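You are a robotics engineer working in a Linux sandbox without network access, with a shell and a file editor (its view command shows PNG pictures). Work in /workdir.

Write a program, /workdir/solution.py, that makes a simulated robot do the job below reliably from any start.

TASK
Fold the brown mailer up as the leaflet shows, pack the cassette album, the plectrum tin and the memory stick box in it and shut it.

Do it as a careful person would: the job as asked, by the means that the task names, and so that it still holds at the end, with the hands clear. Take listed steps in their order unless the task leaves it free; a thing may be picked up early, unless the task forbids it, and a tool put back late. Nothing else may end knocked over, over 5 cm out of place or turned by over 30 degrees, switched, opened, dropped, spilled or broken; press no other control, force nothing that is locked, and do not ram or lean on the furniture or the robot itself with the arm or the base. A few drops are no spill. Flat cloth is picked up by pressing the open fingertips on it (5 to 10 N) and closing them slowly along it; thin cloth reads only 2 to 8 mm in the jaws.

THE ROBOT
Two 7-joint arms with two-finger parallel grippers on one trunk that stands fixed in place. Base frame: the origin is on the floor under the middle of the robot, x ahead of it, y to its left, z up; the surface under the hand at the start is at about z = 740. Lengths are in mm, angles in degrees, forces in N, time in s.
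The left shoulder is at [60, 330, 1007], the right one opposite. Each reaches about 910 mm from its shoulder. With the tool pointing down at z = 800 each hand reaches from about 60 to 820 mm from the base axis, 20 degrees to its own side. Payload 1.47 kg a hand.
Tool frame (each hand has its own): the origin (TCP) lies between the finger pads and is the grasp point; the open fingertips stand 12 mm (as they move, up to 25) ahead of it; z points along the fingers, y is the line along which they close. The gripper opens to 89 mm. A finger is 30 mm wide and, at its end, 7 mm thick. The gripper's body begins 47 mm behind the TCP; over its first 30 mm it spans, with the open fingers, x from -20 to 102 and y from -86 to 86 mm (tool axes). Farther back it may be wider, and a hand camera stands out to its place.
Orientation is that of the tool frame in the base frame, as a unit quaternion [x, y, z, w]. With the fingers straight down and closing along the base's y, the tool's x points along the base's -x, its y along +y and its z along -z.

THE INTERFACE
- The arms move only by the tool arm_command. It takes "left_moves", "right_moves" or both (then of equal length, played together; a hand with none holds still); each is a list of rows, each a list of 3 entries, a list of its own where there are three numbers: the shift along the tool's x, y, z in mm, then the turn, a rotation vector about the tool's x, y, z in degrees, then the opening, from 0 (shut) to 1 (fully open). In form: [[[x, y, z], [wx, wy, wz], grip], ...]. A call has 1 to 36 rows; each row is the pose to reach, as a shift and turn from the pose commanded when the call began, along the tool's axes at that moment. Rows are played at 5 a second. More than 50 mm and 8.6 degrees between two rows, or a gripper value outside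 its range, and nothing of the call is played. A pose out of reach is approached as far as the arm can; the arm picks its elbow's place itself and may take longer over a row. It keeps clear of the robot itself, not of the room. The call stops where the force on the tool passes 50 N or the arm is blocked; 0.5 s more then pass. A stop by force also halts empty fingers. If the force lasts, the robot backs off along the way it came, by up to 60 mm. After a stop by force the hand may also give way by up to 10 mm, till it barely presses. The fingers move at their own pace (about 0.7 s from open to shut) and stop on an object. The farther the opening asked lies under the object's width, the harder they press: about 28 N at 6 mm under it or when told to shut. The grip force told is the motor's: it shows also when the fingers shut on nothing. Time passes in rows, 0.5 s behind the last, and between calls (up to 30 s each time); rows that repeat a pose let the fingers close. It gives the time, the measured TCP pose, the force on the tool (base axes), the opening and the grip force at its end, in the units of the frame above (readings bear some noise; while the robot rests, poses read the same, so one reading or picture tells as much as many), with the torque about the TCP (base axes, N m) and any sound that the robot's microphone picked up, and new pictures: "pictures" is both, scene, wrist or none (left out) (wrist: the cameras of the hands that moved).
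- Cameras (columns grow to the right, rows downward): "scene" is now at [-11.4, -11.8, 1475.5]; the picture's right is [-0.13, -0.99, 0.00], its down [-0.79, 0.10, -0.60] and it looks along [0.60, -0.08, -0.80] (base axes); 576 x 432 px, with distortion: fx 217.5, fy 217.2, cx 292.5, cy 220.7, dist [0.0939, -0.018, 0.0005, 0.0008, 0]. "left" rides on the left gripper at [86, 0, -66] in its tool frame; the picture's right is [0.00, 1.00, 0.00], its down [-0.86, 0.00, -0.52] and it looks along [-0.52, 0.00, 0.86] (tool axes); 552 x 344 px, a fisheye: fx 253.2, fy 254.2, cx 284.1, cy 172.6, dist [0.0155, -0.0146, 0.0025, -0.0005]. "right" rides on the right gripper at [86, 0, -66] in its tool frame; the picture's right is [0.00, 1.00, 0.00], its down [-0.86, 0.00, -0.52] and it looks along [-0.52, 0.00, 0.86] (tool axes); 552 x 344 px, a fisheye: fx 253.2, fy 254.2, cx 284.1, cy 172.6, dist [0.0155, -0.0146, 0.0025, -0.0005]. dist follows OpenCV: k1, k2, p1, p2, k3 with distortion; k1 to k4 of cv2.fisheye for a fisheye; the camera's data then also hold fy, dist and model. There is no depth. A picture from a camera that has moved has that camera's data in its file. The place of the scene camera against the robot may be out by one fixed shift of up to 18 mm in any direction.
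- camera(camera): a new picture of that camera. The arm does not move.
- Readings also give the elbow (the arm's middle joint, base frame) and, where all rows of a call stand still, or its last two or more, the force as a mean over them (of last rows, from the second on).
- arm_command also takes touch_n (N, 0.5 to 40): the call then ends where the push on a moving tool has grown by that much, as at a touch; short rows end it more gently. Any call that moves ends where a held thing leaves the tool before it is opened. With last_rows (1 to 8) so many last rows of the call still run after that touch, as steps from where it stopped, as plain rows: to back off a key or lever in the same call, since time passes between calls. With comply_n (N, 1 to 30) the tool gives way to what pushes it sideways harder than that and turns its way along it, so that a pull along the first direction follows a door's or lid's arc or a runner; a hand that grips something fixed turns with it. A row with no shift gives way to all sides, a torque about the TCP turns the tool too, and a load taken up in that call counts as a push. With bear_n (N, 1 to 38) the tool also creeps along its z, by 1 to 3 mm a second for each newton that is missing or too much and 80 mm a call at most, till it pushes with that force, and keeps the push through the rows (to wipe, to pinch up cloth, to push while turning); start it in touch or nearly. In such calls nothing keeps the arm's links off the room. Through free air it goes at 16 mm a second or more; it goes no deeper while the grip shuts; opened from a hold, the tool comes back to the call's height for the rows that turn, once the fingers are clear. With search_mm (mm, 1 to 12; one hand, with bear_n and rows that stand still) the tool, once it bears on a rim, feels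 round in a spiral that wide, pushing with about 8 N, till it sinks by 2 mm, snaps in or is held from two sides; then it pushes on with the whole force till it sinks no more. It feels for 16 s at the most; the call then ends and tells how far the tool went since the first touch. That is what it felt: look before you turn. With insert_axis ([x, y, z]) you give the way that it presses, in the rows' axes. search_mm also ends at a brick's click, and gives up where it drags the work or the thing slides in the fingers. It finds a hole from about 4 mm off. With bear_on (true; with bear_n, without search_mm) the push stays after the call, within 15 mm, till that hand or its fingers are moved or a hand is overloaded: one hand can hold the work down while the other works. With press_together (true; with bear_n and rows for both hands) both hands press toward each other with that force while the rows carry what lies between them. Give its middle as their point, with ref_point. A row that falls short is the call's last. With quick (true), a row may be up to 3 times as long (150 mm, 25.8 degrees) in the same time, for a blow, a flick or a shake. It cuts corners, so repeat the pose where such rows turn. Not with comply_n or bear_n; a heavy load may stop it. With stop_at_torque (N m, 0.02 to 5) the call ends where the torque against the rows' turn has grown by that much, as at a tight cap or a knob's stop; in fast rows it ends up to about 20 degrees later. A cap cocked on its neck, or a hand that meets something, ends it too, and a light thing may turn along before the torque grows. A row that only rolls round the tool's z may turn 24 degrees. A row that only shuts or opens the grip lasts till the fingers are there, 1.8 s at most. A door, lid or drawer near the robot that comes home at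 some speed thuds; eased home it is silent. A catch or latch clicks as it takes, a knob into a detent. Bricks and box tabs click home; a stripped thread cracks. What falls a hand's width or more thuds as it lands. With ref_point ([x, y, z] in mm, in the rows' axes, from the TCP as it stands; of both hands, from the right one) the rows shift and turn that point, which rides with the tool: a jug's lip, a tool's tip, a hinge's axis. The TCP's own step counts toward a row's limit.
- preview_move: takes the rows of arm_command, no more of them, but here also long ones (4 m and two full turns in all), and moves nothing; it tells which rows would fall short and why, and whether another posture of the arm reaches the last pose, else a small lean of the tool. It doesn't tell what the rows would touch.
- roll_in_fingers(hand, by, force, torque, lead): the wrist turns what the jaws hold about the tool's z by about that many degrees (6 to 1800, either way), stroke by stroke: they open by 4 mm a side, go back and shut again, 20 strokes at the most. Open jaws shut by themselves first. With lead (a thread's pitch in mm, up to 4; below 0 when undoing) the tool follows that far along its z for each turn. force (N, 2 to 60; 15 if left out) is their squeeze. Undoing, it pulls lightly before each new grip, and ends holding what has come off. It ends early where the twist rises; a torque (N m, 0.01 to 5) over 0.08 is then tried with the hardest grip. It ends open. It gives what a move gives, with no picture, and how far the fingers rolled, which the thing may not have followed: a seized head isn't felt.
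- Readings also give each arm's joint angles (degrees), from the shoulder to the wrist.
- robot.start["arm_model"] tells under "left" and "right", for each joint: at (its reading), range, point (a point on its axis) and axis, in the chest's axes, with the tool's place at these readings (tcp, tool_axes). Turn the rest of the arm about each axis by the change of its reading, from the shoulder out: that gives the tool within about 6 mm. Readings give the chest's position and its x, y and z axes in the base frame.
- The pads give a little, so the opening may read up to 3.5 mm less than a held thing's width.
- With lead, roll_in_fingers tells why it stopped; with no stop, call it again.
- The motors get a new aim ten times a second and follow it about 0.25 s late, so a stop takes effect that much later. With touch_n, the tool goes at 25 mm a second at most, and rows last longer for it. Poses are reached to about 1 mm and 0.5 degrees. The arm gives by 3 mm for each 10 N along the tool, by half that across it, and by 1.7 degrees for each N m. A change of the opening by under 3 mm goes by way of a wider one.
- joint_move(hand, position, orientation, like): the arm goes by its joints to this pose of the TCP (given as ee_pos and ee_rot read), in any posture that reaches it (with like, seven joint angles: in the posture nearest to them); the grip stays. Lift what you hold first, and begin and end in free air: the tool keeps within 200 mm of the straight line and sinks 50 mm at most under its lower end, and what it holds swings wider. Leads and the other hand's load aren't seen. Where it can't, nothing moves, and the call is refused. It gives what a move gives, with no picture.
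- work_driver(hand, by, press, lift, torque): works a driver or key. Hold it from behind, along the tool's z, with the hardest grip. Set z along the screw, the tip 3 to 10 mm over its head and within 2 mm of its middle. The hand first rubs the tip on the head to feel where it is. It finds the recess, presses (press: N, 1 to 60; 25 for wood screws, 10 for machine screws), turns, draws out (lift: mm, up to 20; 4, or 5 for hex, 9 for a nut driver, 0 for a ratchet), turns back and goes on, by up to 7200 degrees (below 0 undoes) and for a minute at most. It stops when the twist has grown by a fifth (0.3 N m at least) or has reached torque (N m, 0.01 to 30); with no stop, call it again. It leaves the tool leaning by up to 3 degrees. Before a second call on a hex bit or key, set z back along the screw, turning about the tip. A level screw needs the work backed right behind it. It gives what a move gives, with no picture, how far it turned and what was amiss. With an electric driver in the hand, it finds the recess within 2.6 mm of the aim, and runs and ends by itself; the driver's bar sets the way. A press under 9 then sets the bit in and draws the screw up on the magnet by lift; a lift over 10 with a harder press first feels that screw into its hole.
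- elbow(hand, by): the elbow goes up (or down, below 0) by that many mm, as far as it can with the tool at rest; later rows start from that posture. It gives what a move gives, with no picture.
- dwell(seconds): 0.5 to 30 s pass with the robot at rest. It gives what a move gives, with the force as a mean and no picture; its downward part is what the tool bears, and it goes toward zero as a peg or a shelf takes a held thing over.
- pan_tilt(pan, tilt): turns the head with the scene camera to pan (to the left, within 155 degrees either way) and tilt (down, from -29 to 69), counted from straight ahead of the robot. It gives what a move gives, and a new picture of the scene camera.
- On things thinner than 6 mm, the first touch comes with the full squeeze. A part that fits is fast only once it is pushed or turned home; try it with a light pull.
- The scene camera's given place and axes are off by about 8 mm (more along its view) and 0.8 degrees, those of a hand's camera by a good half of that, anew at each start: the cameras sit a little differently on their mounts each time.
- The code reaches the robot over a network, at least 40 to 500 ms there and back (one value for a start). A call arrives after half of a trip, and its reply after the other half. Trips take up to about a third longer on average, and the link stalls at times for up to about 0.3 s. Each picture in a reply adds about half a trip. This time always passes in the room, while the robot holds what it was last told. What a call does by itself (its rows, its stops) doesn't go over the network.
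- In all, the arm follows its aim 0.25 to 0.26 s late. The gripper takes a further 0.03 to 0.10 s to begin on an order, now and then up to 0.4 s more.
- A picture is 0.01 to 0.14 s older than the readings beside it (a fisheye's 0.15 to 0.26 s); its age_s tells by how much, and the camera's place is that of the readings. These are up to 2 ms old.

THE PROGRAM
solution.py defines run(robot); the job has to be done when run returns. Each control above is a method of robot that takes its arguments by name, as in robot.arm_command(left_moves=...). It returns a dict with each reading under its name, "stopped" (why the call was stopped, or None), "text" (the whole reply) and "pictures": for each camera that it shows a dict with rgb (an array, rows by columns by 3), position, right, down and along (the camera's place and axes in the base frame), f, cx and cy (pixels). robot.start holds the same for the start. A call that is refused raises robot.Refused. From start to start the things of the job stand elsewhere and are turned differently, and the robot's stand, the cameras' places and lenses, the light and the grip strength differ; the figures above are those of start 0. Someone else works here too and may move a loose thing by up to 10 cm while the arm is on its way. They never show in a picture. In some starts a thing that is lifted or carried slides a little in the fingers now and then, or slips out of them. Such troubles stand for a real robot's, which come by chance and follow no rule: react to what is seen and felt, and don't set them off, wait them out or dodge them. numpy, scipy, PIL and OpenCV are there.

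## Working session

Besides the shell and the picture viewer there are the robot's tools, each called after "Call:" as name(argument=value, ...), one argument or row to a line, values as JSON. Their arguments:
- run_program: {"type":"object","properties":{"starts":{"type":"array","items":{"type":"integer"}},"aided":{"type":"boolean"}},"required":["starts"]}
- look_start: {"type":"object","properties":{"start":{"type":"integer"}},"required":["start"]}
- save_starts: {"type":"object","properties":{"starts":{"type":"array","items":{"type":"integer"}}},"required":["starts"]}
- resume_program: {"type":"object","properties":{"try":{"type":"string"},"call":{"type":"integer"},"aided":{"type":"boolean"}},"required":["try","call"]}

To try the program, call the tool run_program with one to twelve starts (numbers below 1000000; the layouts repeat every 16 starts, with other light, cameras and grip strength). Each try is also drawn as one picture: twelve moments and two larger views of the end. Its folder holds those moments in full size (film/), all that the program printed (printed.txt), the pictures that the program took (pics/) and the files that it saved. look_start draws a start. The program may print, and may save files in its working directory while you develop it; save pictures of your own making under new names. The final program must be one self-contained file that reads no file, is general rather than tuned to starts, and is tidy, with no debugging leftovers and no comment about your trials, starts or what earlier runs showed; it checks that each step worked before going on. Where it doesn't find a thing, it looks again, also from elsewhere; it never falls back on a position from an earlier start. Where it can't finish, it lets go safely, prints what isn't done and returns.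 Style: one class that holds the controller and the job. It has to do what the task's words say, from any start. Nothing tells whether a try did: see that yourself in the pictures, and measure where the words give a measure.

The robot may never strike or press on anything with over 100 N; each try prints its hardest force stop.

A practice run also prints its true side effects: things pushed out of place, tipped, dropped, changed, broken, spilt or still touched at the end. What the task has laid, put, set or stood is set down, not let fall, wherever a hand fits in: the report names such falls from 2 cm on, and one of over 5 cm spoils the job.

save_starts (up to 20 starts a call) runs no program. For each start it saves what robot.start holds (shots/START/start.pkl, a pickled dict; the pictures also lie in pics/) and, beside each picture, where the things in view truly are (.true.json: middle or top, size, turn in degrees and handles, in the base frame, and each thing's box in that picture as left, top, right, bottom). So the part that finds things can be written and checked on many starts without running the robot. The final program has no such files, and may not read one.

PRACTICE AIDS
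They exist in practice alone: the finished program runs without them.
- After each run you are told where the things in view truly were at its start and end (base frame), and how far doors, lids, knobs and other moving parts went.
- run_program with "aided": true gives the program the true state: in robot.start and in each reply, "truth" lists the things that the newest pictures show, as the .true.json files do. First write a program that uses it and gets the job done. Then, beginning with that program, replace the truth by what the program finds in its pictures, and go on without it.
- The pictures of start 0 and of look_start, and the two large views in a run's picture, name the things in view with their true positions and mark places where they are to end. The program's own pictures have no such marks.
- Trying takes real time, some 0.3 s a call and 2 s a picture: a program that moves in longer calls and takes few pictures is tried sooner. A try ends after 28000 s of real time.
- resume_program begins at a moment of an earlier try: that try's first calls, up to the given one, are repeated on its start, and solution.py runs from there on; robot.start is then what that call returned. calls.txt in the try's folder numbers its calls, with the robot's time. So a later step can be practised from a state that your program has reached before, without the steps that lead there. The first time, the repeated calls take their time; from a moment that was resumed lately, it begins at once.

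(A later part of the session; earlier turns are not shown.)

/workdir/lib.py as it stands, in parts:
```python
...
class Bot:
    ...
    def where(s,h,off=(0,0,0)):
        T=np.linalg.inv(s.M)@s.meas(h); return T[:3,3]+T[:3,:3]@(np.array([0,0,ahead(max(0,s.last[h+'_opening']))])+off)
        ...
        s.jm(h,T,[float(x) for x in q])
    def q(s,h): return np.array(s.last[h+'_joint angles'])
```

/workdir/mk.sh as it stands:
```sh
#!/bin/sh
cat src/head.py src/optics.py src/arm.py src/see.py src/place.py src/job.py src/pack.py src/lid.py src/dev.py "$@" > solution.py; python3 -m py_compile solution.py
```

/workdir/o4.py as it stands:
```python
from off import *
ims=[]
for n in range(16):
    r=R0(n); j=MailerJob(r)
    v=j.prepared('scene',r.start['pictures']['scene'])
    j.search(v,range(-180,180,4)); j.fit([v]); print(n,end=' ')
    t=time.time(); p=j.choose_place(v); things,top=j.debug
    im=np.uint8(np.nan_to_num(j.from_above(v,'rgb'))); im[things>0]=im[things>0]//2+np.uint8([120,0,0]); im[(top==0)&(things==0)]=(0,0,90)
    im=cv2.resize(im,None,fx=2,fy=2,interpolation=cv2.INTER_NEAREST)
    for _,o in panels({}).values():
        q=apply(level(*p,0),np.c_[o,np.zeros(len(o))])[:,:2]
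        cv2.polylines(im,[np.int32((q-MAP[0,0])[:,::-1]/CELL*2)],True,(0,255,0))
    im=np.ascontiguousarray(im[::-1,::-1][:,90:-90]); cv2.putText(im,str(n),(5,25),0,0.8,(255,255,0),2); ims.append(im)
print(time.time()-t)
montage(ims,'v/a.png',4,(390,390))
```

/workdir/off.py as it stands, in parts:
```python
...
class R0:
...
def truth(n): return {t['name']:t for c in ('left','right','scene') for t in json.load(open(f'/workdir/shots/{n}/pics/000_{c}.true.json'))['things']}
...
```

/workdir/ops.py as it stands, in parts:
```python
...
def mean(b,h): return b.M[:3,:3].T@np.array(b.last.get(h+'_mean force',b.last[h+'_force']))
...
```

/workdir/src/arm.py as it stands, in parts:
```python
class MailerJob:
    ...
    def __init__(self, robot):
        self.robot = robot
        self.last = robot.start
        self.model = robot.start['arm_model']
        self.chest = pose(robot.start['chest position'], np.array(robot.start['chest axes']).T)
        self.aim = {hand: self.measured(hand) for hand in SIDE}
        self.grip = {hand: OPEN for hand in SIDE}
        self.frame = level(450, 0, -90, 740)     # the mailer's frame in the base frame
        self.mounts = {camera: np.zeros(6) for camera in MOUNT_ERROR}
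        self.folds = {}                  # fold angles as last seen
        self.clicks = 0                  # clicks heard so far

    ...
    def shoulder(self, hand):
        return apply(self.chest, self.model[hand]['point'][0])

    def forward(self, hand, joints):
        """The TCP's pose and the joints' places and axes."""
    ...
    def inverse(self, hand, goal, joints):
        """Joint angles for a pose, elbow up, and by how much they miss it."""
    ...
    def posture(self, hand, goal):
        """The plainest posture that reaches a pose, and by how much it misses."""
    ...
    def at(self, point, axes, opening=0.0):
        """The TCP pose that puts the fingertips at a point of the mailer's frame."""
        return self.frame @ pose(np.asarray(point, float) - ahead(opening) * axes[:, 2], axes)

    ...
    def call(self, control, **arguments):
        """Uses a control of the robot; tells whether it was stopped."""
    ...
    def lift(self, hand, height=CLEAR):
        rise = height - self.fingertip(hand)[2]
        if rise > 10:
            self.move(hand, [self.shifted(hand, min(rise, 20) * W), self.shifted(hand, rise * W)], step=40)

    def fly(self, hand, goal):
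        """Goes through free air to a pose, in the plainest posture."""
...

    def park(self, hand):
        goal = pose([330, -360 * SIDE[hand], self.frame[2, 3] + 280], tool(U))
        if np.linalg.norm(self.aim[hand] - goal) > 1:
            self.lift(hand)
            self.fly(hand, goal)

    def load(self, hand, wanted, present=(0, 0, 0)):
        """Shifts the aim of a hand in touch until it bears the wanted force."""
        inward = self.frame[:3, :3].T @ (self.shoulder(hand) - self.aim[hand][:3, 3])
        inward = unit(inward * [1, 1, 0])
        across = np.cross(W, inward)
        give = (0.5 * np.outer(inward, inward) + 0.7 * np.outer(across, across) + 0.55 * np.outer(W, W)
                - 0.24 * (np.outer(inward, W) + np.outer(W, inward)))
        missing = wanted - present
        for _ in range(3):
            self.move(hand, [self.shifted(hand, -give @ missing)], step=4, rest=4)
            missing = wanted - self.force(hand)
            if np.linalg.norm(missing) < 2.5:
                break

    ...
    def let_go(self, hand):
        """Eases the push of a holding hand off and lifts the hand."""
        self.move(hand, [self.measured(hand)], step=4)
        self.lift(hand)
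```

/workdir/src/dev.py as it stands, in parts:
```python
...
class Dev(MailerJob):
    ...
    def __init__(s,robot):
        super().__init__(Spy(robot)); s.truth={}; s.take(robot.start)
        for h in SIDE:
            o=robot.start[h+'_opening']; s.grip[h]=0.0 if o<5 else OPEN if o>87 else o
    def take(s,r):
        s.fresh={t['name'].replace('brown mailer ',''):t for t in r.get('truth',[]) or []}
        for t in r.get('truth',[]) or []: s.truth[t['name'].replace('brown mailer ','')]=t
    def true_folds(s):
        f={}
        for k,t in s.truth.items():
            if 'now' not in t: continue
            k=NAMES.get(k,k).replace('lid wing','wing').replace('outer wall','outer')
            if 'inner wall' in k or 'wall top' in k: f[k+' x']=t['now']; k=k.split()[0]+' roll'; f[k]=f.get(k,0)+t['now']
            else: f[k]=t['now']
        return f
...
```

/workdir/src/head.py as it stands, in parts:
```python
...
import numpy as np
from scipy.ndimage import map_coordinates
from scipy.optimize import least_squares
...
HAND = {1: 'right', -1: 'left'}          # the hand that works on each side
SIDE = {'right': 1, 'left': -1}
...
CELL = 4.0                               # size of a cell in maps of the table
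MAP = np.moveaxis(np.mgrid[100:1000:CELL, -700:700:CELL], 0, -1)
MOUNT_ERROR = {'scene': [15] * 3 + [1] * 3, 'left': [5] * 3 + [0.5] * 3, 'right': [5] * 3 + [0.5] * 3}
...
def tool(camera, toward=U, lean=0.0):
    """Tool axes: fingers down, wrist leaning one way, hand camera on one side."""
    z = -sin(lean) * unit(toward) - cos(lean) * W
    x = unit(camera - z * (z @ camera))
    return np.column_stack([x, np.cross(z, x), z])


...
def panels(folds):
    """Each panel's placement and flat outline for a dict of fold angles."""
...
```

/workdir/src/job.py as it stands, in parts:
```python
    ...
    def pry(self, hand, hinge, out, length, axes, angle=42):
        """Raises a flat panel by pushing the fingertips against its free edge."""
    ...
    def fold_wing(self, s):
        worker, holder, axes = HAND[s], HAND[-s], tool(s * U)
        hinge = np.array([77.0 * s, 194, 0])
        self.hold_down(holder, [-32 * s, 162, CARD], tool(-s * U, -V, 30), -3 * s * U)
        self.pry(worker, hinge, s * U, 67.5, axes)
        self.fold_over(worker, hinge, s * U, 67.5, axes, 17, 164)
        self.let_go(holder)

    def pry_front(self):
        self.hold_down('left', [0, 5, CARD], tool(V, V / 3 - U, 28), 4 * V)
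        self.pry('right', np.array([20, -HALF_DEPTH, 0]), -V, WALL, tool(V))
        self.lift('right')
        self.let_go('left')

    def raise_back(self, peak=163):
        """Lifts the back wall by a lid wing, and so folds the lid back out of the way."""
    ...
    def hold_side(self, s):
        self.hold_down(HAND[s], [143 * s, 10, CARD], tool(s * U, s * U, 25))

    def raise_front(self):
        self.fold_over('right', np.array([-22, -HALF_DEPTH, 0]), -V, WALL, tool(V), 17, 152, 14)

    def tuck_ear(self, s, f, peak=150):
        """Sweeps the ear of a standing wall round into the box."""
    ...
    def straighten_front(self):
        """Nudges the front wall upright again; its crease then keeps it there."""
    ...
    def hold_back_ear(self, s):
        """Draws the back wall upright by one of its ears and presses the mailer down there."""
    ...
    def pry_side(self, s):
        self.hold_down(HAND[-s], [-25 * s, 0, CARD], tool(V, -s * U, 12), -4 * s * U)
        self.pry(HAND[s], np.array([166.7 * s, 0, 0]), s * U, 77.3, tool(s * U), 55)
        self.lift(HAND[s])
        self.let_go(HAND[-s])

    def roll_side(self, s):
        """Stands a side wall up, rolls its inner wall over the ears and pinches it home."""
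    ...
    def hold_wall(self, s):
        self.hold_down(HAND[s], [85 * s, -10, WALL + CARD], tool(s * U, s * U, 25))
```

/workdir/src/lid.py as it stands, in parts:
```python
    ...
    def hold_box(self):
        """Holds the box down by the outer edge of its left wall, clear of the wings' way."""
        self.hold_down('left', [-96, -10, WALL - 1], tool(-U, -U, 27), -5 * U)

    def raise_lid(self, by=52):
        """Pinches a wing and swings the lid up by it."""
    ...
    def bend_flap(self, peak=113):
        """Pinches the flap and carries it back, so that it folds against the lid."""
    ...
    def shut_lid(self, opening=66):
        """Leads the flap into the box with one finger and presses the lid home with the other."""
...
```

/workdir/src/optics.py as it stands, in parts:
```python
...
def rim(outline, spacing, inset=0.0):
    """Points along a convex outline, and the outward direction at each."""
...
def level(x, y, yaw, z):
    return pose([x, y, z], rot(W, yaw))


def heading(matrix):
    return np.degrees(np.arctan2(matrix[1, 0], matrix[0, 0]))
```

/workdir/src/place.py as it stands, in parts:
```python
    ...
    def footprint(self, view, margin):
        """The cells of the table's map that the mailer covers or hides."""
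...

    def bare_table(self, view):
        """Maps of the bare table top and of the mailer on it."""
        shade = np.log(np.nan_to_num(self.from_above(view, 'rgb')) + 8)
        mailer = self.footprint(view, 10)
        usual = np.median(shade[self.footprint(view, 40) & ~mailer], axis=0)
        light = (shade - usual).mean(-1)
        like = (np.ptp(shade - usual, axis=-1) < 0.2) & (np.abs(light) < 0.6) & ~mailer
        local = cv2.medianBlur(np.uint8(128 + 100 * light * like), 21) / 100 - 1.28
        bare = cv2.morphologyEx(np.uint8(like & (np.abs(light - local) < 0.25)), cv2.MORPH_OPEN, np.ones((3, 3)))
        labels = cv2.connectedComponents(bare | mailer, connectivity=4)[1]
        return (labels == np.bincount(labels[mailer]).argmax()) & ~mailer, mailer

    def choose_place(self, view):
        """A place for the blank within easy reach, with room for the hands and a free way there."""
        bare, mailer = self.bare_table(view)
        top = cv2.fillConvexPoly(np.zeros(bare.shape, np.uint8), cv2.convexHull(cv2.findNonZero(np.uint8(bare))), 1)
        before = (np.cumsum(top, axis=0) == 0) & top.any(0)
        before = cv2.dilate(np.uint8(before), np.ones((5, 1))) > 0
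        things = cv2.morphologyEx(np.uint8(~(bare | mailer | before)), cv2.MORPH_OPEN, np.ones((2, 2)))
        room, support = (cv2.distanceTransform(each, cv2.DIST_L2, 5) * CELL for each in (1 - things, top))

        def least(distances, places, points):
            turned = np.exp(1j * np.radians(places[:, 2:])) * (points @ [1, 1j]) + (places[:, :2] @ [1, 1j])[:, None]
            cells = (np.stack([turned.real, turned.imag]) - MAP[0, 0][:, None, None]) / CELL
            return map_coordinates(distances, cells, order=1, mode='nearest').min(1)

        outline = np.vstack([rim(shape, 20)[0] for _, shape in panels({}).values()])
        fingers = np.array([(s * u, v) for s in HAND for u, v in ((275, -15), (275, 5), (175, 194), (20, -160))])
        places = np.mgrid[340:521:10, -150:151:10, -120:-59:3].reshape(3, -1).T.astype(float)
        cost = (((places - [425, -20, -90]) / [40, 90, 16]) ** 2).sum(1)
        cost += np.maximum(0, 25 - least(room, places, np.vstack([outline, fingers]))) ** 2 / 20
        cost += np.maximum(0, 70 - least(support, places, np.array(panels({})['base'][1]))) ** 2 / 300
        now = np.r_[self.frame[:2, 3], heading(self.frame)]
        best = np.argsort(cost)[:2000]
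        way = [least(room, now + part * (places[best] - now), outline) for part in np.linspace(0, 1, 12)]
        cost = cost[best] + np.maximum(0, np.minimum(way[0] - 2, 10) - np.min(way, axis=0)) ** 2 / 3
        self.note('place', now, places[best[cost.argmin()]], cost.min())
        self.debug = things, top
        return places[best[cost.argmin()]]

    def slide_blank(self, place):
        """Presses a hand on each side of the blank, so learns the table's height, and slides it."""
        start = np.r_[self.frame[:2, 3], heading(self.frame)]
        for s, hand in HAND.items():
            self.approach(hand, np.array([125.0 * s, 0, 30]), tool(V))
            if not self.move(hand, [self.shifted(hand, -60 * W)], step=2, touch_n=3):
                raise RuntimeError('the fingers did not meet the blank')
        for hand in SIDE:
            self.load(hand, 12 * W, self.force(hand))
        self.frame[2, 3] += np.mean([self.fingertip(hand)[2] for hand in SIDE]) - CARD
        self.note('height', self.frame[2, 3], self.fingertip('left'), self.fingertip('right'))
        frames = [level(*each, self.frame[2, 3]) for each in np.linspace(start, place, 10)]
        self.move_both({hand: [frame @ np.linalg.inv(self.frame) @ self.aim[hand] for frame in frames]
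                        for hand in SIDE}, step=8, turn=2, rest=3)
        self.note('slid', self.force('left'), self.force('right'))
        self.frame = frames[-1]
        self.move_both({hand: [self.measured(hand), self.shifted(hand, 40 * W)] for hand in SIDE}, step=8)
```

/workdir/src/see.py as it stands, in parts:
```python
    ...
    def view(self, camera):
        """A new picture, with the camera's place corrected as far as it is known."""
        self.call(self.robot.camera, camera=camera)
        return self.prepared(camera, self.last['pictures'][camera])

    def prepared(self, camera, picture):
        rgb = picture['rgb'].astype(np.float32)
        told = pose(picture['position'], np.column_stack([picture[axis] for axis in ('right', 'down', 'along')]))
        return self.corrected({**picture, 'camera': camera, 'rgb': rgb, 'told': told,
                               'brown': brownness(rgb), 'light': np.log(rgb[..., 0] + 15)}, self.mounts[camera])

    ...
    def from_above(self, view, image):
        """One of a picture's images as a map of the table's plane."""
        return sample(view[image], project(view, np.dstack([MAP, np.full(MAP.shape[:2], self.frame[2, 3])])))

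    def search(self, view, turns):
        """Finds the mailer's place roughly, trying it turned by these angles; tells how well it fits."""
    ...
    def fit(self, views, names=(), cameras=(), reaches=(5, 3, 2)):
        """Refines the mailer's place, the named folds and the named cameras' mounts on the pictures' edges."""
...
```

View /workdir/v/a.png

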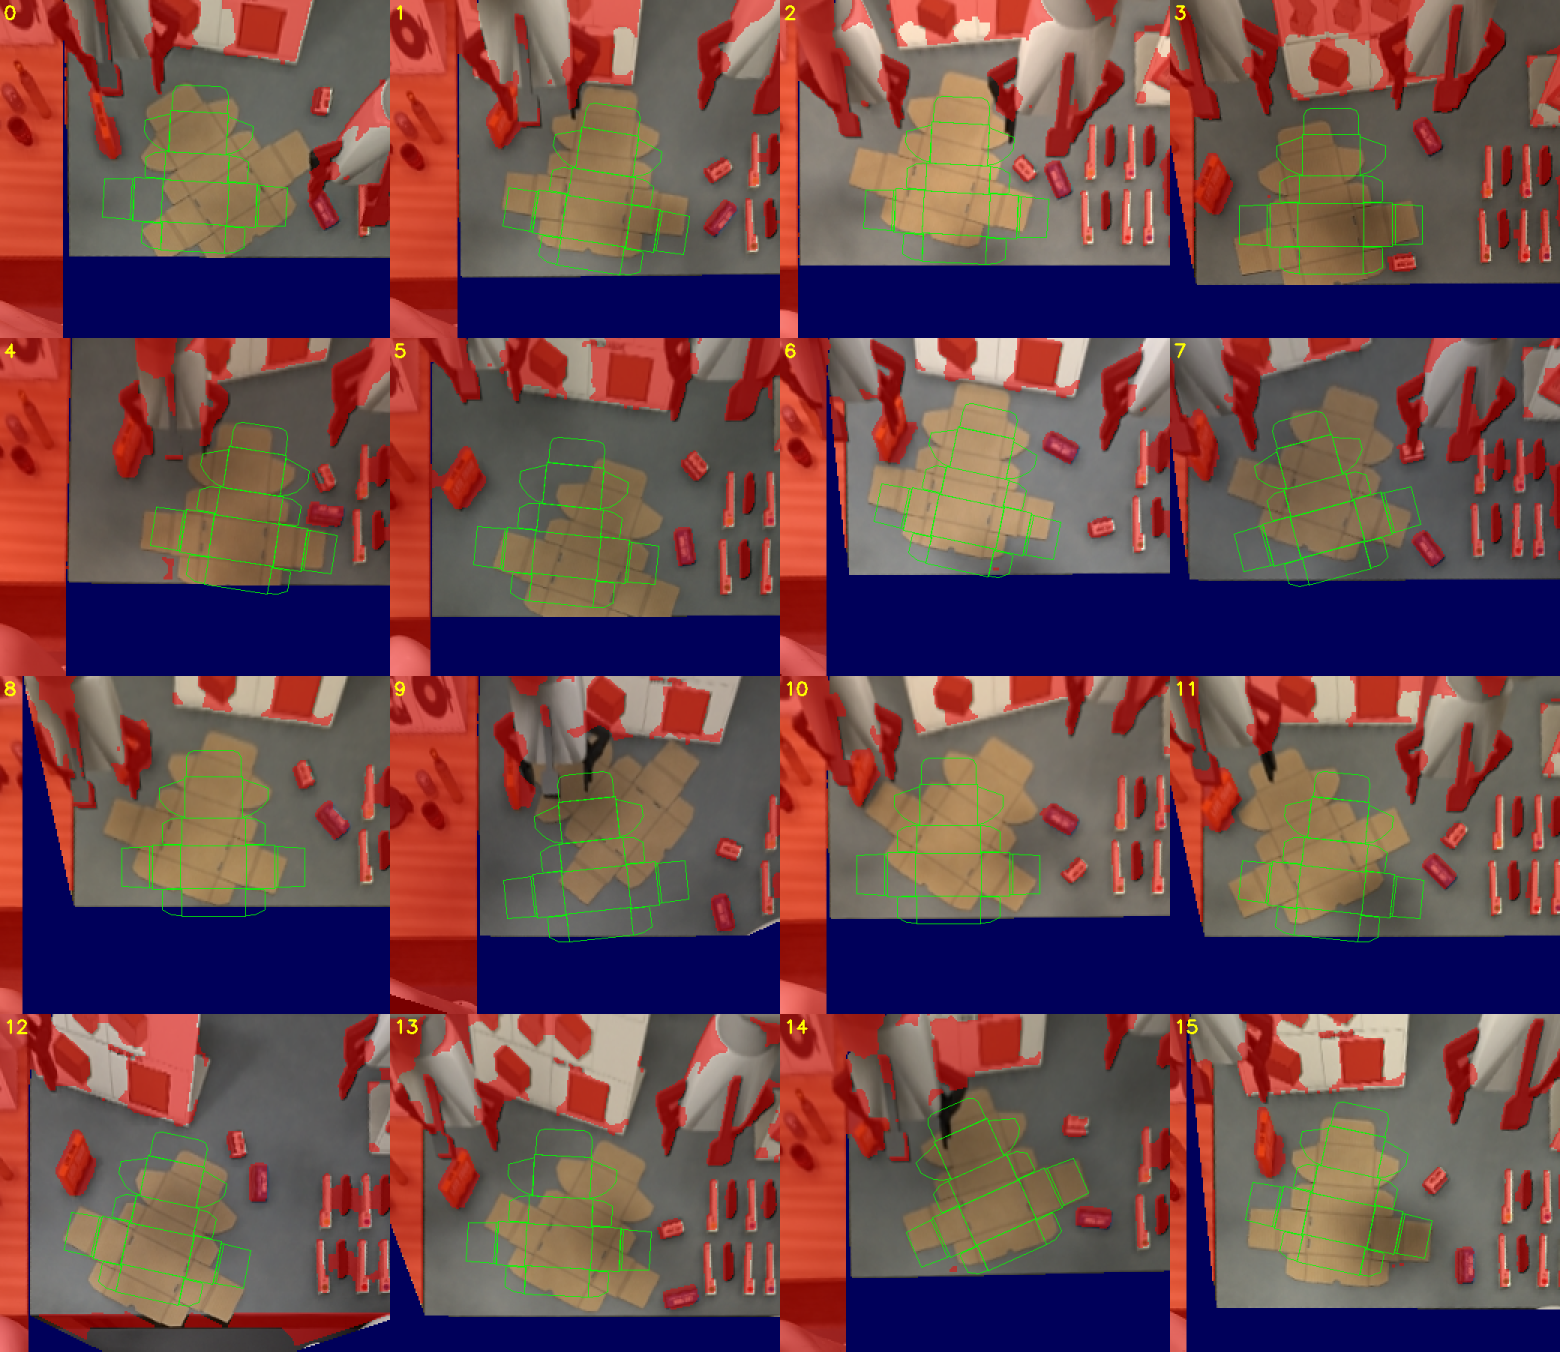

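```bash
cd /workdir && python3 - <<'EOF'
s=open('src/place.py').read()
a=s.index("    def bare_table"); b=s.index("    def choose_place")
s=s[:a]+'''    def bare_table(self, view):
        """Maps of the bare table top and of the mailer on it."""
        shade = np.log(cv2.blur(np.nan_to_num(self.from_above(view, 'rgb')), (2, 2)) + 8)
        mailer = self.footprint(view, 14)
        ring = self.footprint(view, 50) & ~mailer
        shade -= np.median(shade[ring], axis=0)
        light = shade.mean(-1)
        even = cv2.morphologyEx(light, cv2.MORPH_GRADIENT, np.ones((3, 3))) < 0.16
        like = np.uint8(even & (np.ptp(shade, axis=-1) < 0.3) & ~mailer)
        labels = cv2.connectedComponents(cv2.morphologyEx(like, cv2.MORPH_OPEN, np.ones((2, 2))), connectivity=4)[1]
        parts = [label for label in np.unique(labels[ring]) if label and abs(np.median(light[labels == label])) < 0.35]
        return np.isin(labels, parts), mailer

'''+s[b:]
s=s.replace("""        things = cv2.morphologyEx(np.uint8(~(bare | mailer | before)), cv2.MORPH_OPEN, np.ones((2, 2)))
""","""        things = cv2.morphologyEx(np.uint8(~(bare | mailer | before)), cv2.MORPH_OPEN, np.ones((5, 5)))
        things = cv2.erode(things, np.ones((3, 3)))
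""")
open('src/place.py','w').write(s)
EOF
python3 o4.py
```

```text
0 place [472.5 -93.4 -57.5] [450. -30. -66.] 6.6
1 place [452.2 -28.7 -98.1] [410. -20. -99.] 0.5
2 place [ 489.9   88.7 -105.4] [420.  50. -90.] 0.9
3 place [361.6  99.7 -77.8] [410.  80. -93.] 1.6
4 place [ 455.9 -104.4  -96.3] [ 450. -100.  -96.] 10.3
5 place [ 356.7   -5.9 -107.9] [410.  30. -99.] 0.8
6 place [ 557.    35.2 -101.8] [480.   0. -90.] 3.6
7 place [ 558.6  119.4 -107.9] [480. 140. -81.] 6.8
8 place [ 541.8   -2.8 -109.7] [500. -50. -90.] 4.8
9 place [ 607.  -119.9  -38.4] [440. -20. -90.] 0.1
10 place [ 540.7   62.5 -123.3] [480.  70. -90.] 3.0
11 place [498.1 119.3 -65.4] [440. 100. -96.] 2.2
12 place [ 328.2  107.3 -116.6] [370.  60. -90.] 2.8
13 place [ 366.4   33.1 -117.7] [390. 100. -93.] 2.6
14 place [483.7 -58.  -72.3] [470. -60. -66.] 3.7
15 place [406.7  64.6 -94.6] [430.  10. -87.] 0.2
1.039564609527588
```

View /workdir/v/a.png

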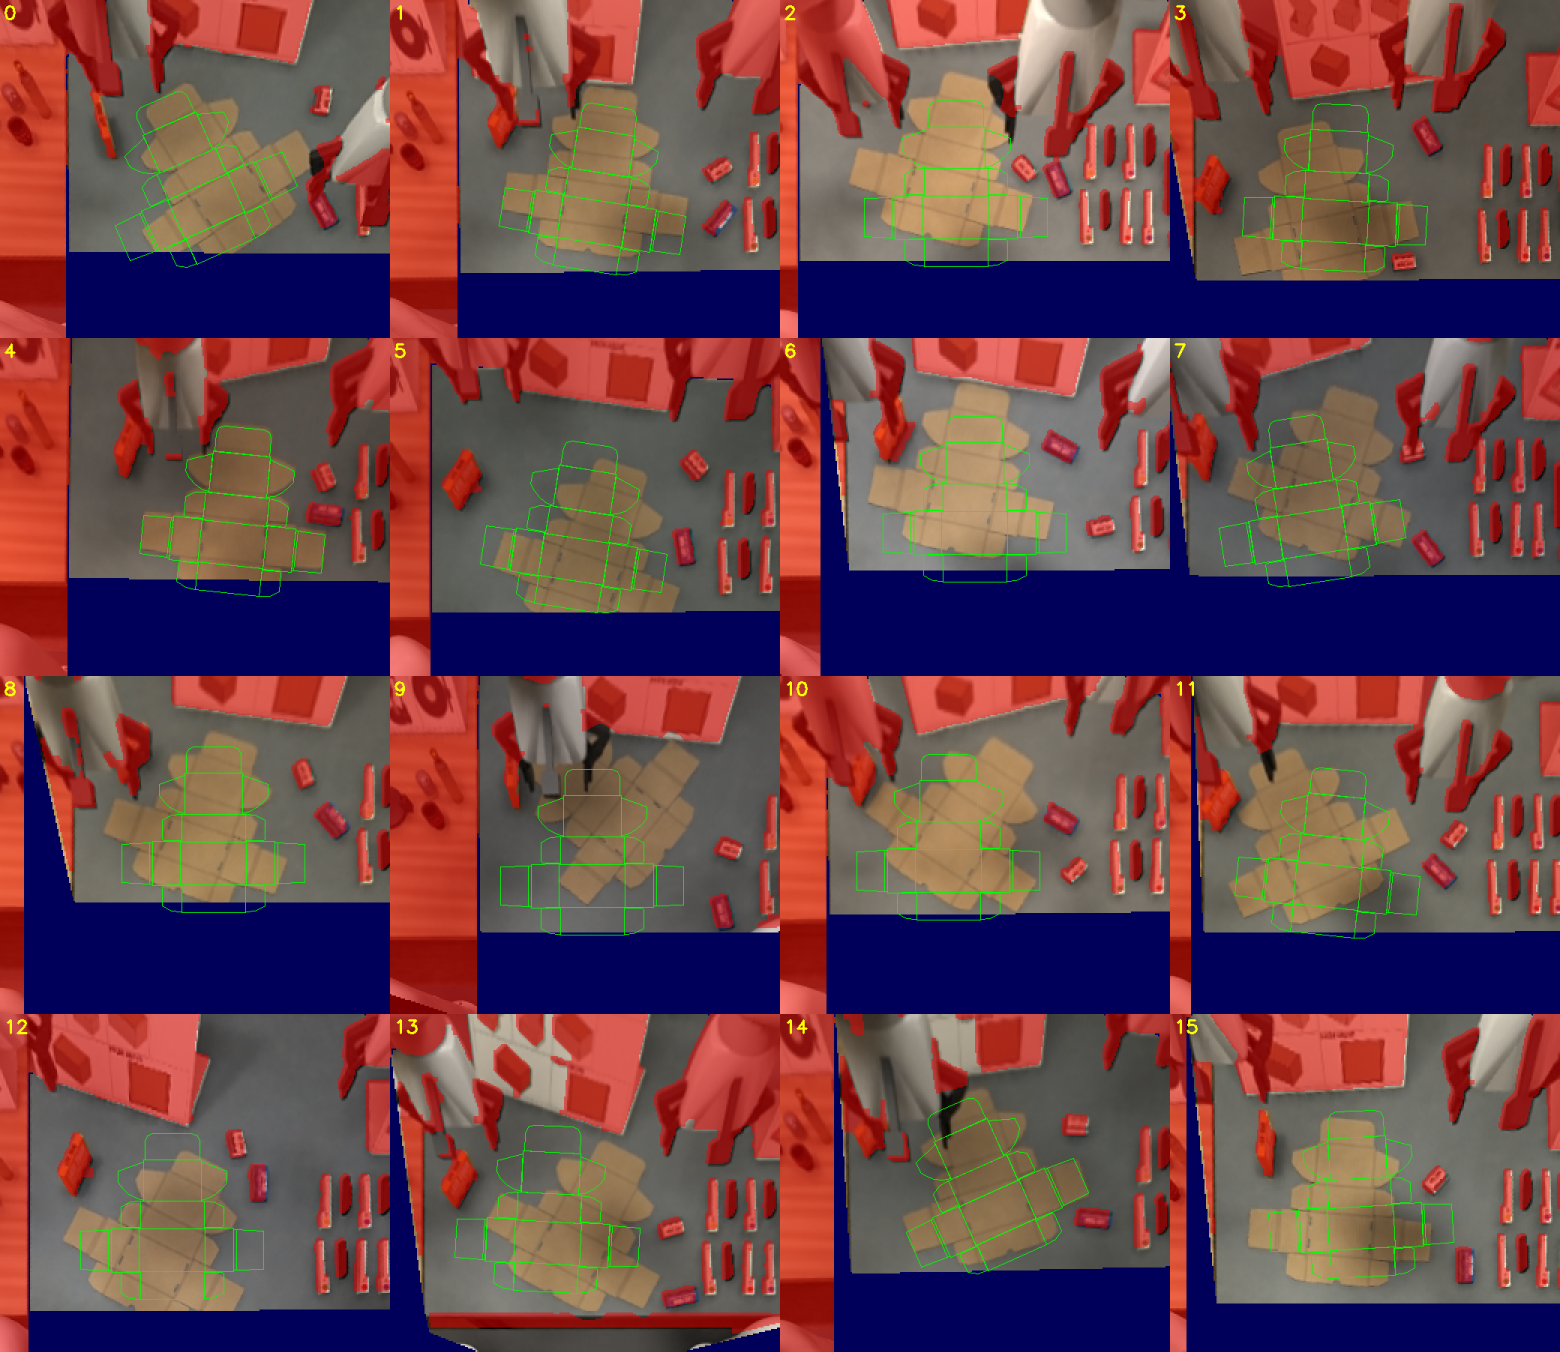

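```bash
cd /workdir && python3 - <<'EOF'
s=open('src/place.py').read()
a=s.index("    def choose_place"); b=s.index("    def slide_blank")
s=s[:a]+'''    def plan_slide(self, view):
        """A free way for the blank to a place within easy reach that leaves room for the hands."""
        bare, mailer = self.bare_table(view)
        top = cv2.fillConvexPoly(np.zeros(bare.shape, np.uint8), cv2.convexHull(cv2.findNonZero(np.uint8(bare))), 1)
        before = cv2.dilate(np.uint8((np.cumsum(top, axis=0) == 0) & top.any(0)), np.ones((5, 1))) > 0
        things = cv2.morphologyEx(np.uint8(~(bare | mailer | before)), cv2.MORPH_OPEN, np.ones((5, 5)))
        things = cv2.erode(things, np.ones((3, 3)))
        room, support = (cv2.distanceTransform(each, cv2.DIST_L2, 5) * CELL for each in (1 - things, top))
        start = np.array([26, 22, 25])
        grid = np.moveaxis(np.indices(2 * start + 1), 0, -1) - start
        places = grid * [10, 10, 3] + [*self.frame[:2, 3], heading(self.frame)]
        middles, turns = places[..., :2] @ [1, 1j] - MAP[0, 0] @ [1, 1j], np.exp(1j * np.radians(places[..., 2]))

        def least(distances, points):
            found = np.full(turns.shape, np.inf)
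            for point in np.array(points) @ [1, 1j]:
                cells = np.round((middles + turns * point) / CELL)
                found = np.minimum(found, distances[np.clip(cells.real.astype(int), 0, len(MAP) - 1),
                                                    np.clip(cells.imag.astype(int), 0, MAP.shape[1] - 1)])
            return found

        around = least(room, np.vstack([rim(outline, 25)[0] for _, outline in panels({}).values()]))
        fingers = least(room, [(s * u, v) for s in HAND for u, v in ((275, -15), (275, 5), (175, 194), (20, -160))])
        held = least(support, panels({})['base'][1])
        free = (around >= min(around[tuple(start)] - 1, 10)) & (held >= min(held[tuple(start)] - 5, 20))
        steps = np.where(grid.any(-1), np.inf, 0)
        for count in range(1, 45):
            steps[binary_dilation(steps < count, np.ones((3, 3, 3))) & free & (steps > count)] = count
        cost = (((places - [425, -20, -90]) / [40, 90, 16]) ** 2).sum(-1) + steps / 50
        cost += np.maximum(0, 25 - np.minimum(around, fingers)) ** 2 / 20 + np.maximum(0, 65 - held) ** 2 / 300
        way = [grid.reshape(-1, 3)[cost.argmin()]]
        while way[-1].any():
            near = (np.abs(grid - way[-1]).max(-1) == 1) & (steps < steps[tuple(way[-1] + start)])
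            way.append(min(grid[near], key=np.linalg.norm))
        self.note('place', places[tuple(start)], places[tuple(way[0] + start)], cost.min(), len(way))
        self.debug = things, top
        return [places[tuple(each + start)] for each in way[::-1]]

'''+s[b:]
s=s.replace("def slide_blank(self, place):","def slide_blank(self, way):").replace("        start = np.r_[self.frame[:2, 3], heading(self.frame)]\n        for s, hand","        for s, hand").replace("for each in np.linspace(start, place, 10)]","for each in way]")
s=s.replace("""        parts = [label for label in np.unique(labels[ring]) if label and abs(np.median(light[labels == label])) < 0.35]
""","""        parts = [label for label, count in enumerate(np.bincount(labels[ring]))
                 if label and count > 100 and abs(np.median(light[labels == label])) < 0.35]
""")
s+='''
    def calibrate(self):
        """Looks at the flat blank from several sides, and so learns how the cameras sit on their mounts."""
        views = []
        for s, hand in HAND.items():
            self.park(HAND[-s])
            for point, camera in (([50 * s, 70, 210], V), ([20 * s, 90, 250], -s * U)):
                self.lift(hand)
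                self.fly(hand, self.at(point, tool(camera)))
                views.append(self.view(hand))
            self.park(hand)
        views += [self.view(camera) for camera in MOUNT_ERROR]
        self.fit(views, cameras=tuple(MOUNT_ERROR), reaches=(14, 10, 6, 4, 3, 2))
        return views
'''
open('src/place.py','w').write(s)
s=open('src/head.py').read()
s=s.replace("import map_coordinates","import binary_dilation")
open('src/head.py','w').write(s)
s=open('src/arm.py').read()
a=s.index("    def park"); b=s.index("    def load")
s=s[:a]+'''    def park(self, hand, out=250):
        """Takes a hand up to its own side, from where its camera sees the mailer."""
        s = SIDE[hand]
        goal = self.at([s * out, 10, 260], tool(s * U, s * U, 20))
        if np.abs(self.aim[hand] - goal)[:3].dot([100, 100, 100, 1]).max() > 25:
            self.lift(hand)
            self.fly(hand, goal)

'''+s[b:]
s=s.replace("level(450, 0, -90, 740)","level(380, 0, -90, 740)")
open('src/arm.py','w').write(s)
s=open('o4.py').read()
s=s.replace("p=j.choose_place(v)","p=j.plan_slide(v)[-1]")
open('o4.py','w').write(s)
s=open('src/dev.py').read()
s+='''    records=[]
    def view(s,camera):
        v=super().view(camera); s.take(s.last)
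        s.shots.append((camera,s.last['pictures'][camera],s.last.get('truth'))); return v
    shots=[]
    def record(s,tag):
        import pickle
        s.records.append(dict(tag=tag,shots=s.shots,frame=s.frame.copy(),mounts=dict(s.mounts),folds=dict(s.folds),call=s.robot.n)); s.shots=[]
        pickle.dump(s.records,open('records.pkl','wb'))
    def err(s,tag):
        m=s.truth['brown mailer']; print(s.robot.n,tag,'t=%.0f'%s.last['t'],'err',np.r_[s.frame[:2,3]-m['centre'][:2],heading(s.frame)-m['yaw']])
    def tlook(s,tag,park=True):
        if park:
            for h in SIDE: s.park(h)
        old=s.true_folds()
        for c in MOUNT_ERROR: s.view(c)
        s.record(tag); m=s.truth['brown mailer']; f=s.folds=s.true_folds()
        print(s.robot.n,tag,'t=%.0f'%s.last['t'],m['centre'],m['yaw'],m['tilt'],{''.join(w[0] for w in k.split())+k[-1]*(k=='flap'):round(v,1) for k,v in sorted(f.items()) if abs(v-old.get(k,0))>1 and k[-1]!='x'})
        s.frame=level(*m['centre'][:2],m['yaw'],s.frame[2,3])
    def note(s,*a,look=False):
        if a[0] in s.quiet: return
        print(s.robot.n,*[np.round(x,1) if not isinstance(x,str) else x for x in a])
    quiet=('peak','before','a','b','open','off','nudge','held','pinch','half','back','behind')
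'''
open('src/dev.py','w').write(s)
EOF
python3 o4.py | head -20
cat > x3.py <<'EOF'
def run(robot):
    j=Dev(robot); L=j.tlook
    for h in SIDE: j.park(h,400)
    v=j.view('scene'); j.search(v,range(-180,180,4)); j.fit([v]); j.err('scene'); j.record('map')
    j.slide_blank(j.plan_slide(v)); j.calibrate(); j.err('calibrated'); j.record('calibrate'); L('flat')
    for s in (1,-1): j.fold_wing(s); L('wing')
    j.pry_front(); L('pried front'); j.raise_back(); L('back')
    j.hold_side(-1); j.raise_front(); j.park('right'); L('front',False)
    j.tuck_ear(1,-1); j.tuck_ear(1,1); j.let_go('left'); L('right ears')
    j.hold_side(1); j.tuck_ear(-1,-1); j.tuck_ear(-1,1); j.park('left'); L('left ears',False); j.straighten_front(); j.let_go('right'); L('nudged')
    j.pry_side(-1); L('pried left'); j.hold_back_ear(1); L('ear held',False); j.roll_side(-1); j.let_go('right'); L('left rolled')
    j.hold_wall(-1); j.pry('right',np.array([166.7,0,0]),U,77.3,tool(U),55); j.lift('right'); L('pried right',False); j.roll_side(1); j.let_go('left'); L('right rolled')
    j.raise_lid(); L('raised'); j.raise_lid(); L('raised')
    j.hold_box(); L('held',False); j.bend_flap(); j.lift('right',280); j.park('right'); L('bent',False); j.shut_lid(); j.let_go('left'); L('shut')
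EOF
./mk.sh x3.py
```

```text
0 place [472.5 -93.4 -57.5] [442.5  -3.4 -90.5] 0.5 13
1 place [452.2 -28.7 -98.1] [ 412.2  -18.7 -101.1] 0.7 5
2 place [ 489.9   88.7 -105.4] [419.9  48.7 -90.4] 0.7 8
3 place [361.6  99.7 -77.8] [401.6  89.7 -89.8] 2.0 5
4 place [ 456.  -104.3  -96.2] [ 436.  -104.3  -96.2] 7.6 3
5 place [ 356.7   -5.9 -107.9] [426.7  54.1 -92.9] 0.9 8
6 place [ 557.    35.2 -101.8] [477.    5.2 -89.8] 3.7 9
7 place [ 558.6  119.4 -107.9] [498.6  59.4 -71.9] 5.9 13
8 place [ 541.8   -2.8 -109.7] [501.8 -52.8 -91.7] 4.5 7
9 place [ 607.  -119.9  -38.4] [437.  -19.9 -89.4] 0.4 18
10 place [ 540.7   62.5 -123.3] [530.7  42.5 -87.3] 11.8 13
11 place [498.1 119.3 -65.4] [428.1  99.3 -92.4] 2.2 10
12 place [ 328.2  107.3 -116.6] [368.2  47.3 -86.6] 2.9 11
13 place [ 366.4   33.1 -117.7] [386.4  93.1 -90.7] 2.7 10
14 place [483.7 -58.  -72.3] [443.7   2.  -99.3] 1.0 12
15 place [406.7  64.6 -94.6] [426.7  14.6 -88.6] 0.3 6
1.2536697387695312
```

Call:
run_program(
  starts=[14,7],
  aided=true,
)

```text
start 14: the program crashed; ended at 10 s after 3 calls; force stops 0; side effects: none; picture: runs/057_start14/film.png
truly, at the start (base frame, mm): brown mailer middle [479.0, -59.0, 741.0], turned -74.0 degrees; cassette album middle [657.0, 246.0, 774.0], turned -42.0 degrees; brown mailer inside top [482.0, -58.0, 743.0], turned -74.0 degrees; plectrum tin middle [677.0, -274.0, 748.0], turned -96.0 degrees; memory stick box middle [436.0, -316.0, 748.0], turned 82.0 degrees; brown mailer right inner wall middle [537.0, -257.0, 741.0], turned to 0.0 degrees (shut 90.0, open 0.0); brown mailer right wall top middle [526.0, -219.0, 741.0], turned to 0.0 degrees (shut 90.0, open 0.0); brown mailer right outer wall middle [514.0, -180.0, 741.0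], turned to -0.0 degrees (shut 90.0, open 0.0); yellow-dot piano key middle [590.0, -448.0, 748.0], turned -90.0 degrees; brown mailer right back ear middle [599.0, -138.0, 741.0], turned to 0.0 degrees (shut 90.0, open 0.0); brown mailer right front ear middle [421.0, -191.0, 741.0], turned to -0.0 degrees (shut 90.0, open 0.0); black piano key middle [610.0, -503.0, 753.0], turned -92.0 degrees; brown mailer left wall top middle [432.0, 101.0, 741.0], turned to 0.0 degrees (shut 90.0, open 0.0); green-dot piano key middle [420.0, -440.0, 748.0], turned -88.0 degrees; brown mailer left inner wall middle [420.0, 140.0, 741.0], turned to 0.0 degrees (shut 90.0, open 0.0); brown mailer left outer wall middle [443.0, 62.0, 741.0], turned to -0.0 degrees (shut 90.0, open 0.0)
truly, at the end (base frame, mm): brown mailer middle [479.0, -59.0, 741.0], turned -74.0 degrees; cassette album middle [657.0, 246.0, 774.0], turned -42.0 degrees; brown mailer inside top [482.0, -58.0, 743.0], turned -74.0 degrees; plectrum tin middle [677.0, -274.0, 748.0], turned -96.0 degrees; memory stick box middle [436.0, -316.0, 748.0], turned 82.0 degrees; green-dot piano key middle [420.0, -440.0, 748.0], turned -88.0 degrees; black piano key middle [440.0, -492.0, 753.0], turned -89.0 degrees; red-dot piano key middle [420.0, -547.0, 748.0], turned -92.0 degrees; microphone cradle middle [600.0, 440.0, 763.0], turned -90.0 degrees; blue-dot piano key middle [420.0, -601.0, 748.0], turned -89.0 degrees; yellow-dot piano key middle [590.0, -448.0, 748.0], turned -90.0 degrees; brown mailer right inner wall middle [537.0, -257.0, 741.0], turned to 0.0 degrees (shut 90.0, open 0.0); brown mailer right front ear middle [421.0, -191.0, 741.0], turned to -0.0 degrees (shut 90.0, open 0.0); black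 piano key middle [610.0, -503.0, 753.0], turned -92.0 degrees; microphone body middle [670.0, 390.0, 799.0], turned -90.0 degrees; purple-dot piano key middle [590.0, -550.0, 748.0], turned -88.0 degrees
truly, parts that move: brown mailer right inner wall turns from 90 (shut) to 0 (open) degrees: 0 at the start, 0 to 0 on the way, 0 at the end; brown mailer right wall top turns from 90 (shut) to 0 (open) degrees: 0 at the start, 0 to 0 on the way, 0 at the end; brown mailer right outer wall turns from 90 (shut) to 0 (open) degrees: -0 at the start, -0 to -0 on the way, -0 at the end; brown mailer right back ear turns from 90 (shut) to 0 (open) degrees: 0 at the start, 0 to 0 on the way, 0 at the end; brown mailer right front ear turns from 90 (shut) to 0 (open) degrees: -0 at the start, -0 to -0 on the way, -0 at the end; brown mailer left wall top turns from 90 (shut) to 0 (open) degrees: 0 at the start, 0 to 0 on the way, 0 at the end; brown mailer left inner wall turns from 90 (shut) to 0 (open) degrees: 0 at the start, 0 to 0 on the way, 0 at the end; brown mailer left outer wall turns from 90 (shut) to 0 (open) degrees: -0 at the start, -0 to -0 on the way, -0 at the end
Traceback (most recent call last):
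  File "solution.py", line 967, in run
    v=j.view('scene'); j.search(v,range(-180,180,4)); j.fit([v]); j.err('scene'); j.record('map')
                                                                  ~~~~~^^^^^^^^^
  File "solution.py", line 951, in err
    m=s.truth['brown mailer']; print(s.robot.n,tag,'t=%.0f'%s.last['t'],'err',np.r_[s.frame[:2,3]-m['centre'][:2],heading(s.frame)-m['yaw']])
                                                            ~~~~~~^^^^^
KeyError: 't'

start 7: the program crashed; ended at 10 s after 3 calls; force stops 0; side effects: none; picture: runs/057_start7/film.png
truly, at the start (base frame, mm): brown mailer middle [555.0, 129.0, 741.0], turned -108.0 degrees; cassette album middle [668.0, 421.0, 774.0], turned -12.0 degrees; brown mailer inside top [559.0, 127.0, 743.0], turned -108.0 degrees; plectrum tin middle [683.0, -122.0, 748.0], turned -76.0 degrees; memory stick box middle [424.0, -164.0, 748.0], turned 37.0 degrees; brown mailer right inner wall middle [491.0, -68.0, 741.0], turned to 0.0 degrees (shut 90.0, open 0.0); brown mailer right wall top middle [504.0, -30.0, 741.0], turned to 0.0 degrees (shut 90.0, open 0.0); brown mailer right outer wall middle [516.0, 9.0, 741.0], turned to -0.0 degrees (shut 90.0, open 0.0); green-dot piano key middle [469.0, -291.0, 748.0], turned -88.0 degrees; brown mailer right front ear middle [433.0, 52.0, 741.0], turned to -0.0 degrees (shut 90.0, open 0.0); brown mailer right back ear middle [609.0, -5.0, 741.0], turned to 0.0 degrees (shut 90.0, open 0.0); black piano key middle [490.0, -342.0, 753.0], turned -89.0 degrees; brown mailer front wall middle [466.0, 158.0, 741.0], turned to -0.0 degrees (shut 90.0, open 0.0); brown mailer left front ear middle [502.0, 262.0, 741.0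], turned to -0.0 degrees (shut 90.0, open 0.0); yellow-dot piano key middle [639.0, -298.0, 748.0], turned -90.0 degrees; brown mailer right lid wing middle [700.0, -29.0, 741.0], turned to 0.0 degrees (shut 90.0, open 0.0)
truly, at the end (base frame, mm): brown mailer middle [555.0, 129.0, 741.0], turned -108.0 degrees; cassette album middle [668.0, 421.0, 774.0], turned -12.0 degrees; brown mailer inside top [559.0, 127.0, 743.0], turned -108.0 degrees; plectrum tin middle [683.0, -122.0, 748.0], turned -76.0 degrees; memory stick box middle [424.0, -164.0, 748.0], turned 37.0 degrees; red-dot piano key middle [469.0, -397.0, 748.0], turned -92.0 degrees; blue-dot piano key middle [469.0, -451.0, 748.0], turned -89.0 degrees; black piano key middle [490.0, -342.0, 753.0], turned -89.0 degrees; green-dot piano key middle [469.0, -291.0, 748.0], turned -88.0 degrees; brown mailer left front ear middle [502.0, 262.0, 741.0], turned to -0.0 degrees (shut 90.0, open 0.0); cover strip middle [416.0, -630.0, 749.0], turned -89.0 degrees; purple-dot piano key middle [639.0, -401.0, 748.0], turned -88.0 degrees; brown mailer left inner wall middle [620.0, 325.0, 741.0], turned to 0.0 degrees (shut 90.0, open 0.0); brown mailer left wall top middle [607.0, 287.0, 741.0], turned to 0.0 degrees (shut 90.0, open 0.0); piano frame middle [563.0, -632.0, 768.0], turned -90.0 degrees; yellow-dot piano key middle [639.0, -298.0, 748.0], turned -90.0 degrees
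truly, parts that move: brown mailer right inner wall turns from 90 (shut) to 0 (open) degrees: 0 at the start, 0 to 0 on the way, 0 at the end; brown mailer right wall top turns from 90 (shut) to 0 (open) degrees: 0 at the start, 0 to 0 on the way, 0 at the end; brown mailer right outer wall turns from 90 (shut) to 0 (open) degrees: -0 at the start, -0 to -0 on the way, -0 at the end; brown mailer right front ear turns from 90 (shut) to 0 (open) degrees: -0 at the start, -0 to -0 on the way, -0 at the end; brown mailer right back ear turns from 90 (shut) to 0 (open) degrees: 0 at the start, 0 to 0 on the way, 0 at the end; brown mailer front wall turns from 90 (shut) to 0 (open) degrees: -0 at the start, -0 to -0 on the way, -0 at the end; brown mailer left front ear turns from 90 (shut) to 0 (open) degrees: -0 at the start, -0 to -0 on the way, -0 at the end; brown mailer right lid wing turns from 90 (shut) to 0 (open) degrees: 0 at the start, 0 to 0 on the way, 0 at the end
Traceback (most recent call last):
  File "solution.py", line 967, in run
    v=j.view('scene'); j.search(v,range(-180,180,4)); j.fit([v]); j.err('scene'); j.record('map')
                                                                  ~~~~~^^^^^^^^^
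  File "solution.py", line 951, in err
    m=s.truth['brown mailer']; print(s.robot.n,tag,'t=%.0f'%s.last['t'],'err',np.r_[s.frame[:2,3]-m['centre'][:2],heading(s.frame)-m['yaw']])
                                                            ~~~~~~^^^^^
KeyError: 't'
```

```bash
cd /workdir && python3 - <<'EOF'
s=open('src/see.py').read()
s=s.replace("""        self.call(self.robot.camera, camera=camera)
        return self.prepared(camera, self.last['pictures'][camera])
""","""        return self.prepared(camera, self.robot.camera(camera=camera)['pictures'][camera])
""")
open('src/see.py','w').write(s)
s=open('src/dev.py').read()
s=s.replace("""        v=super().view(camera); s.take(s.last)
        s.shots.append((camera,s.last['pictures'][camera],s.last.get('truth'))); return v""","""        r=s.robot.camera(camera=camera); s.take(r)
        s.shots.append((camera,r['pictures'][camera],r.get('truth'))); return s.prepared(camera,r['pictures'][camera])""")
open('src/dev.py','w').write(s)
EOF
cat > mock.py <<'EOF'
from off import *
import inspect
class Mock(MailerJob):
    def __init__(s,x,y,yaw):
        super().__init__(R0(1)); s.last=dict(s.last); s.frame=level(x,y,yaw,740); s.q={h:np.array(s.last[h+'_joint angles']) for h in SIDE}; s.bad={}; s.tag=''
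    def note(s,*a,**k): pass
    def put(s,h,T,o):
        s.aim[h]=T; s.last[h+'_ee_pos']=T[:3,3]; s.last[h+'_ee_rot']=Rotation.from_matrix(T[:3,:3]).as_quat(); s.grip[h]=o; s.last[h+'_opening']=o
    def check(s,h,T,q,miss):
        d=np.linalg.norm(s.forward(h,q)[1][5]-s.shoulder(h)); b=s.bad.setdefault(s.tag,[0,0,999,0]); 
        b[0]=max(b[0],miss); b[1]=max(b[1],d); b[2]=min(b[2],q[5]); b[3]=max(b[3],abs(q[6]))
    def fly(s,h,goal):
        q,miss=s.posture(h,goal); s.q[h]=q; s.check(h,goal,q,miss); s.put(h,goal,s.grip[h])
    def move_both(s,paths,step=30,turn=7,rest=0,openings=None,**o):
        for h,P in paths.items():
            P=list(P)
            for T in P[::-4][::-1]:
                s.q[h],miss=s.inverse(h,T,s.q[h]); s.check(h,T,s.q[h],miss)
            s.put(h,P[-1],float(np.ravel((openings or {}).get(h,s.grip[h]))[-1]))
        return 'touch_n' in o
    def wait(s,t): pass
    def load(s,*a): pass
    def force(s,h): return np.zeros(3)
    def seat_tabs(s,h): s.lift(h)
def dry(x,y,yaw):
    j=Mock(x,y,yaw); j.folds={'back':75,'front':87,'lid':-86}
    for s in HAND.values():
        for w in ('front','back'): j.folds[f'{s} {w} ear']=0
    for tag,f in [('wingR',lambda:j.fold_wing(1)),('wingL',lambda:j.fold_wing(-1)),('pryF',j.pry_front),('back',j.raise_back),
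      ('front',lambda:(j.hold_side(-1),j.raise_front())),('earR',lambda:(j.tuck_ear(1,-1),j.tuck_ear(1,1))),('earL',lambda:(j.hold_side(1),j.tuck_ear(-1,-1),j.tuck_ear(-1,1),j.straighten_front())),
      ('rollL',lambda:(j.pry_side(-1),j.hold_back_ear(1),j.roll_side(-1))),('rollR',lambda:(j.hold_wall(-1),j.pry('right',np.array([166.7,0,0]),U,77.3,tool(U),55),j.roll_side(1))),
      ('raise',lambda:(j.raise_lid(),j.folds.update(lid=-65),j.raise_lid(),j.folds.update(lid=-43))),('flap',lambda:(j.hold_box(),j.bend_flap())),('shut',j.shut_lid)]:
        j.tag=tag; f()
    return j.bad
if __name__=='__main__':
    for p in eval(sys.argv[1]):
        b=dry(*p); print(p,' '.join('%s[%s]'%(k,' '.join(x for x in ('miss%.0f'%v[0]*bool(v[0]>1),'d%.0f'%v[1]*bool(v[1]>660),'j6=%.0f'%v[2]*bool(v[2]<15),'j7=%.0f'%v[3]*bool(v[3]>165)) if x)) for k,v in b.items() if v[0]>1 or v[1]>660 or v[2]<15 or v[3]>165))
EOF
time python3 mock.py "[(450,-28,-98),(420,0,-90),(370,50,-90),(500,-50,-90),(500,60,-72),(430,100,-92),(436,-104,-96),(440,0,-105),(440,0,-75),(480,0,-90),(480,100,-90)]"; ./mk.sh x3.py
```

```text
(450, -28, -98) wingR[j6=13 j7=168] wingL[j6=7 j7=171] back[miss173 j6=5 j7=171] rollL[j6=12] flap[miss42 j7=171] shut[miss27 j7=171]
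(420, 0, -90) wingR[j6=6 j7=171] wingL[j6=6 j7=171] back[miss253 j6=12 j7=171] rollL[j6=14] rollR[j6=14] flap[miss29 j7=171] shut[miss23 j7=171]
(370, 50, -90) wingR[miss8 j6=-6 j7=171] wingL[miss3 j6=7 j7=171] back[j6=-19 j7=171] rollL[j6=12] flap[miss63 j7=171] shut[miss39 j7=171]
(500, -50, -90) wingL[miss2 j6=11 j7=167] back[miss5 j6=-3 j7=171] rollR[j6=11] raise[j6=14] flap[miss719] shut[miss731]
(500, 60, -72) wingR[miss49 j6=11 j7=171] wingL[j6=13] back[miss102 j6=-5 j7=171] rollR[j6=12] raise[miss802 j6=7] flap[miss762] shut[miss773]
(430, 100, -92) wingR[j6=-5 j7=171] wingL[j7=171] back[miss15 j6=0 j7=171] rollL[j6=6] flap[miss33 j7=171] shut[miss17 j7=171]
(436, -104, -96) wingR[j7=169] wingL[j6=-4 j7=171] back[miss12 j6=-3 j7=171] rollR[j6=10] flap[miss5 j7=171] shut[miss20 j7=171]
(440, 0, -105) wingR[j6=7] wingL[miss4 j6=10 j7=171] back[miss56 j6=1 j7=171] rollL[j6=7] flap[miss78 j7=171] shut[miss49 j7=171]
(440, 0, -75) wingR[miss4 j6=10 j7=171] wingL[j6=7] back[miss140 j6=-1 j7=171] rollR[j6=7] raise[j6=7] flap[miss739] shut[miss750]
(480, 0, -90) wingR[j7=171] wingL[j7=171] back[miss21 j6=-11 j7=171] rollL[j6=14] rollR[j6=14] flap[miss23 j7=171] shut[j7=169]
(480, 100, -90) wingR[miss5 j6=5 j7=171] wingL[j7=167] back[miss59 j6=2 j7=171] rollL[j6=7] raise[miss8] flap[miss62 j7=171] shut[miss34 j7=170]
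real	1m51.432s
user	1m51.385s
sys	0m0.161s
```

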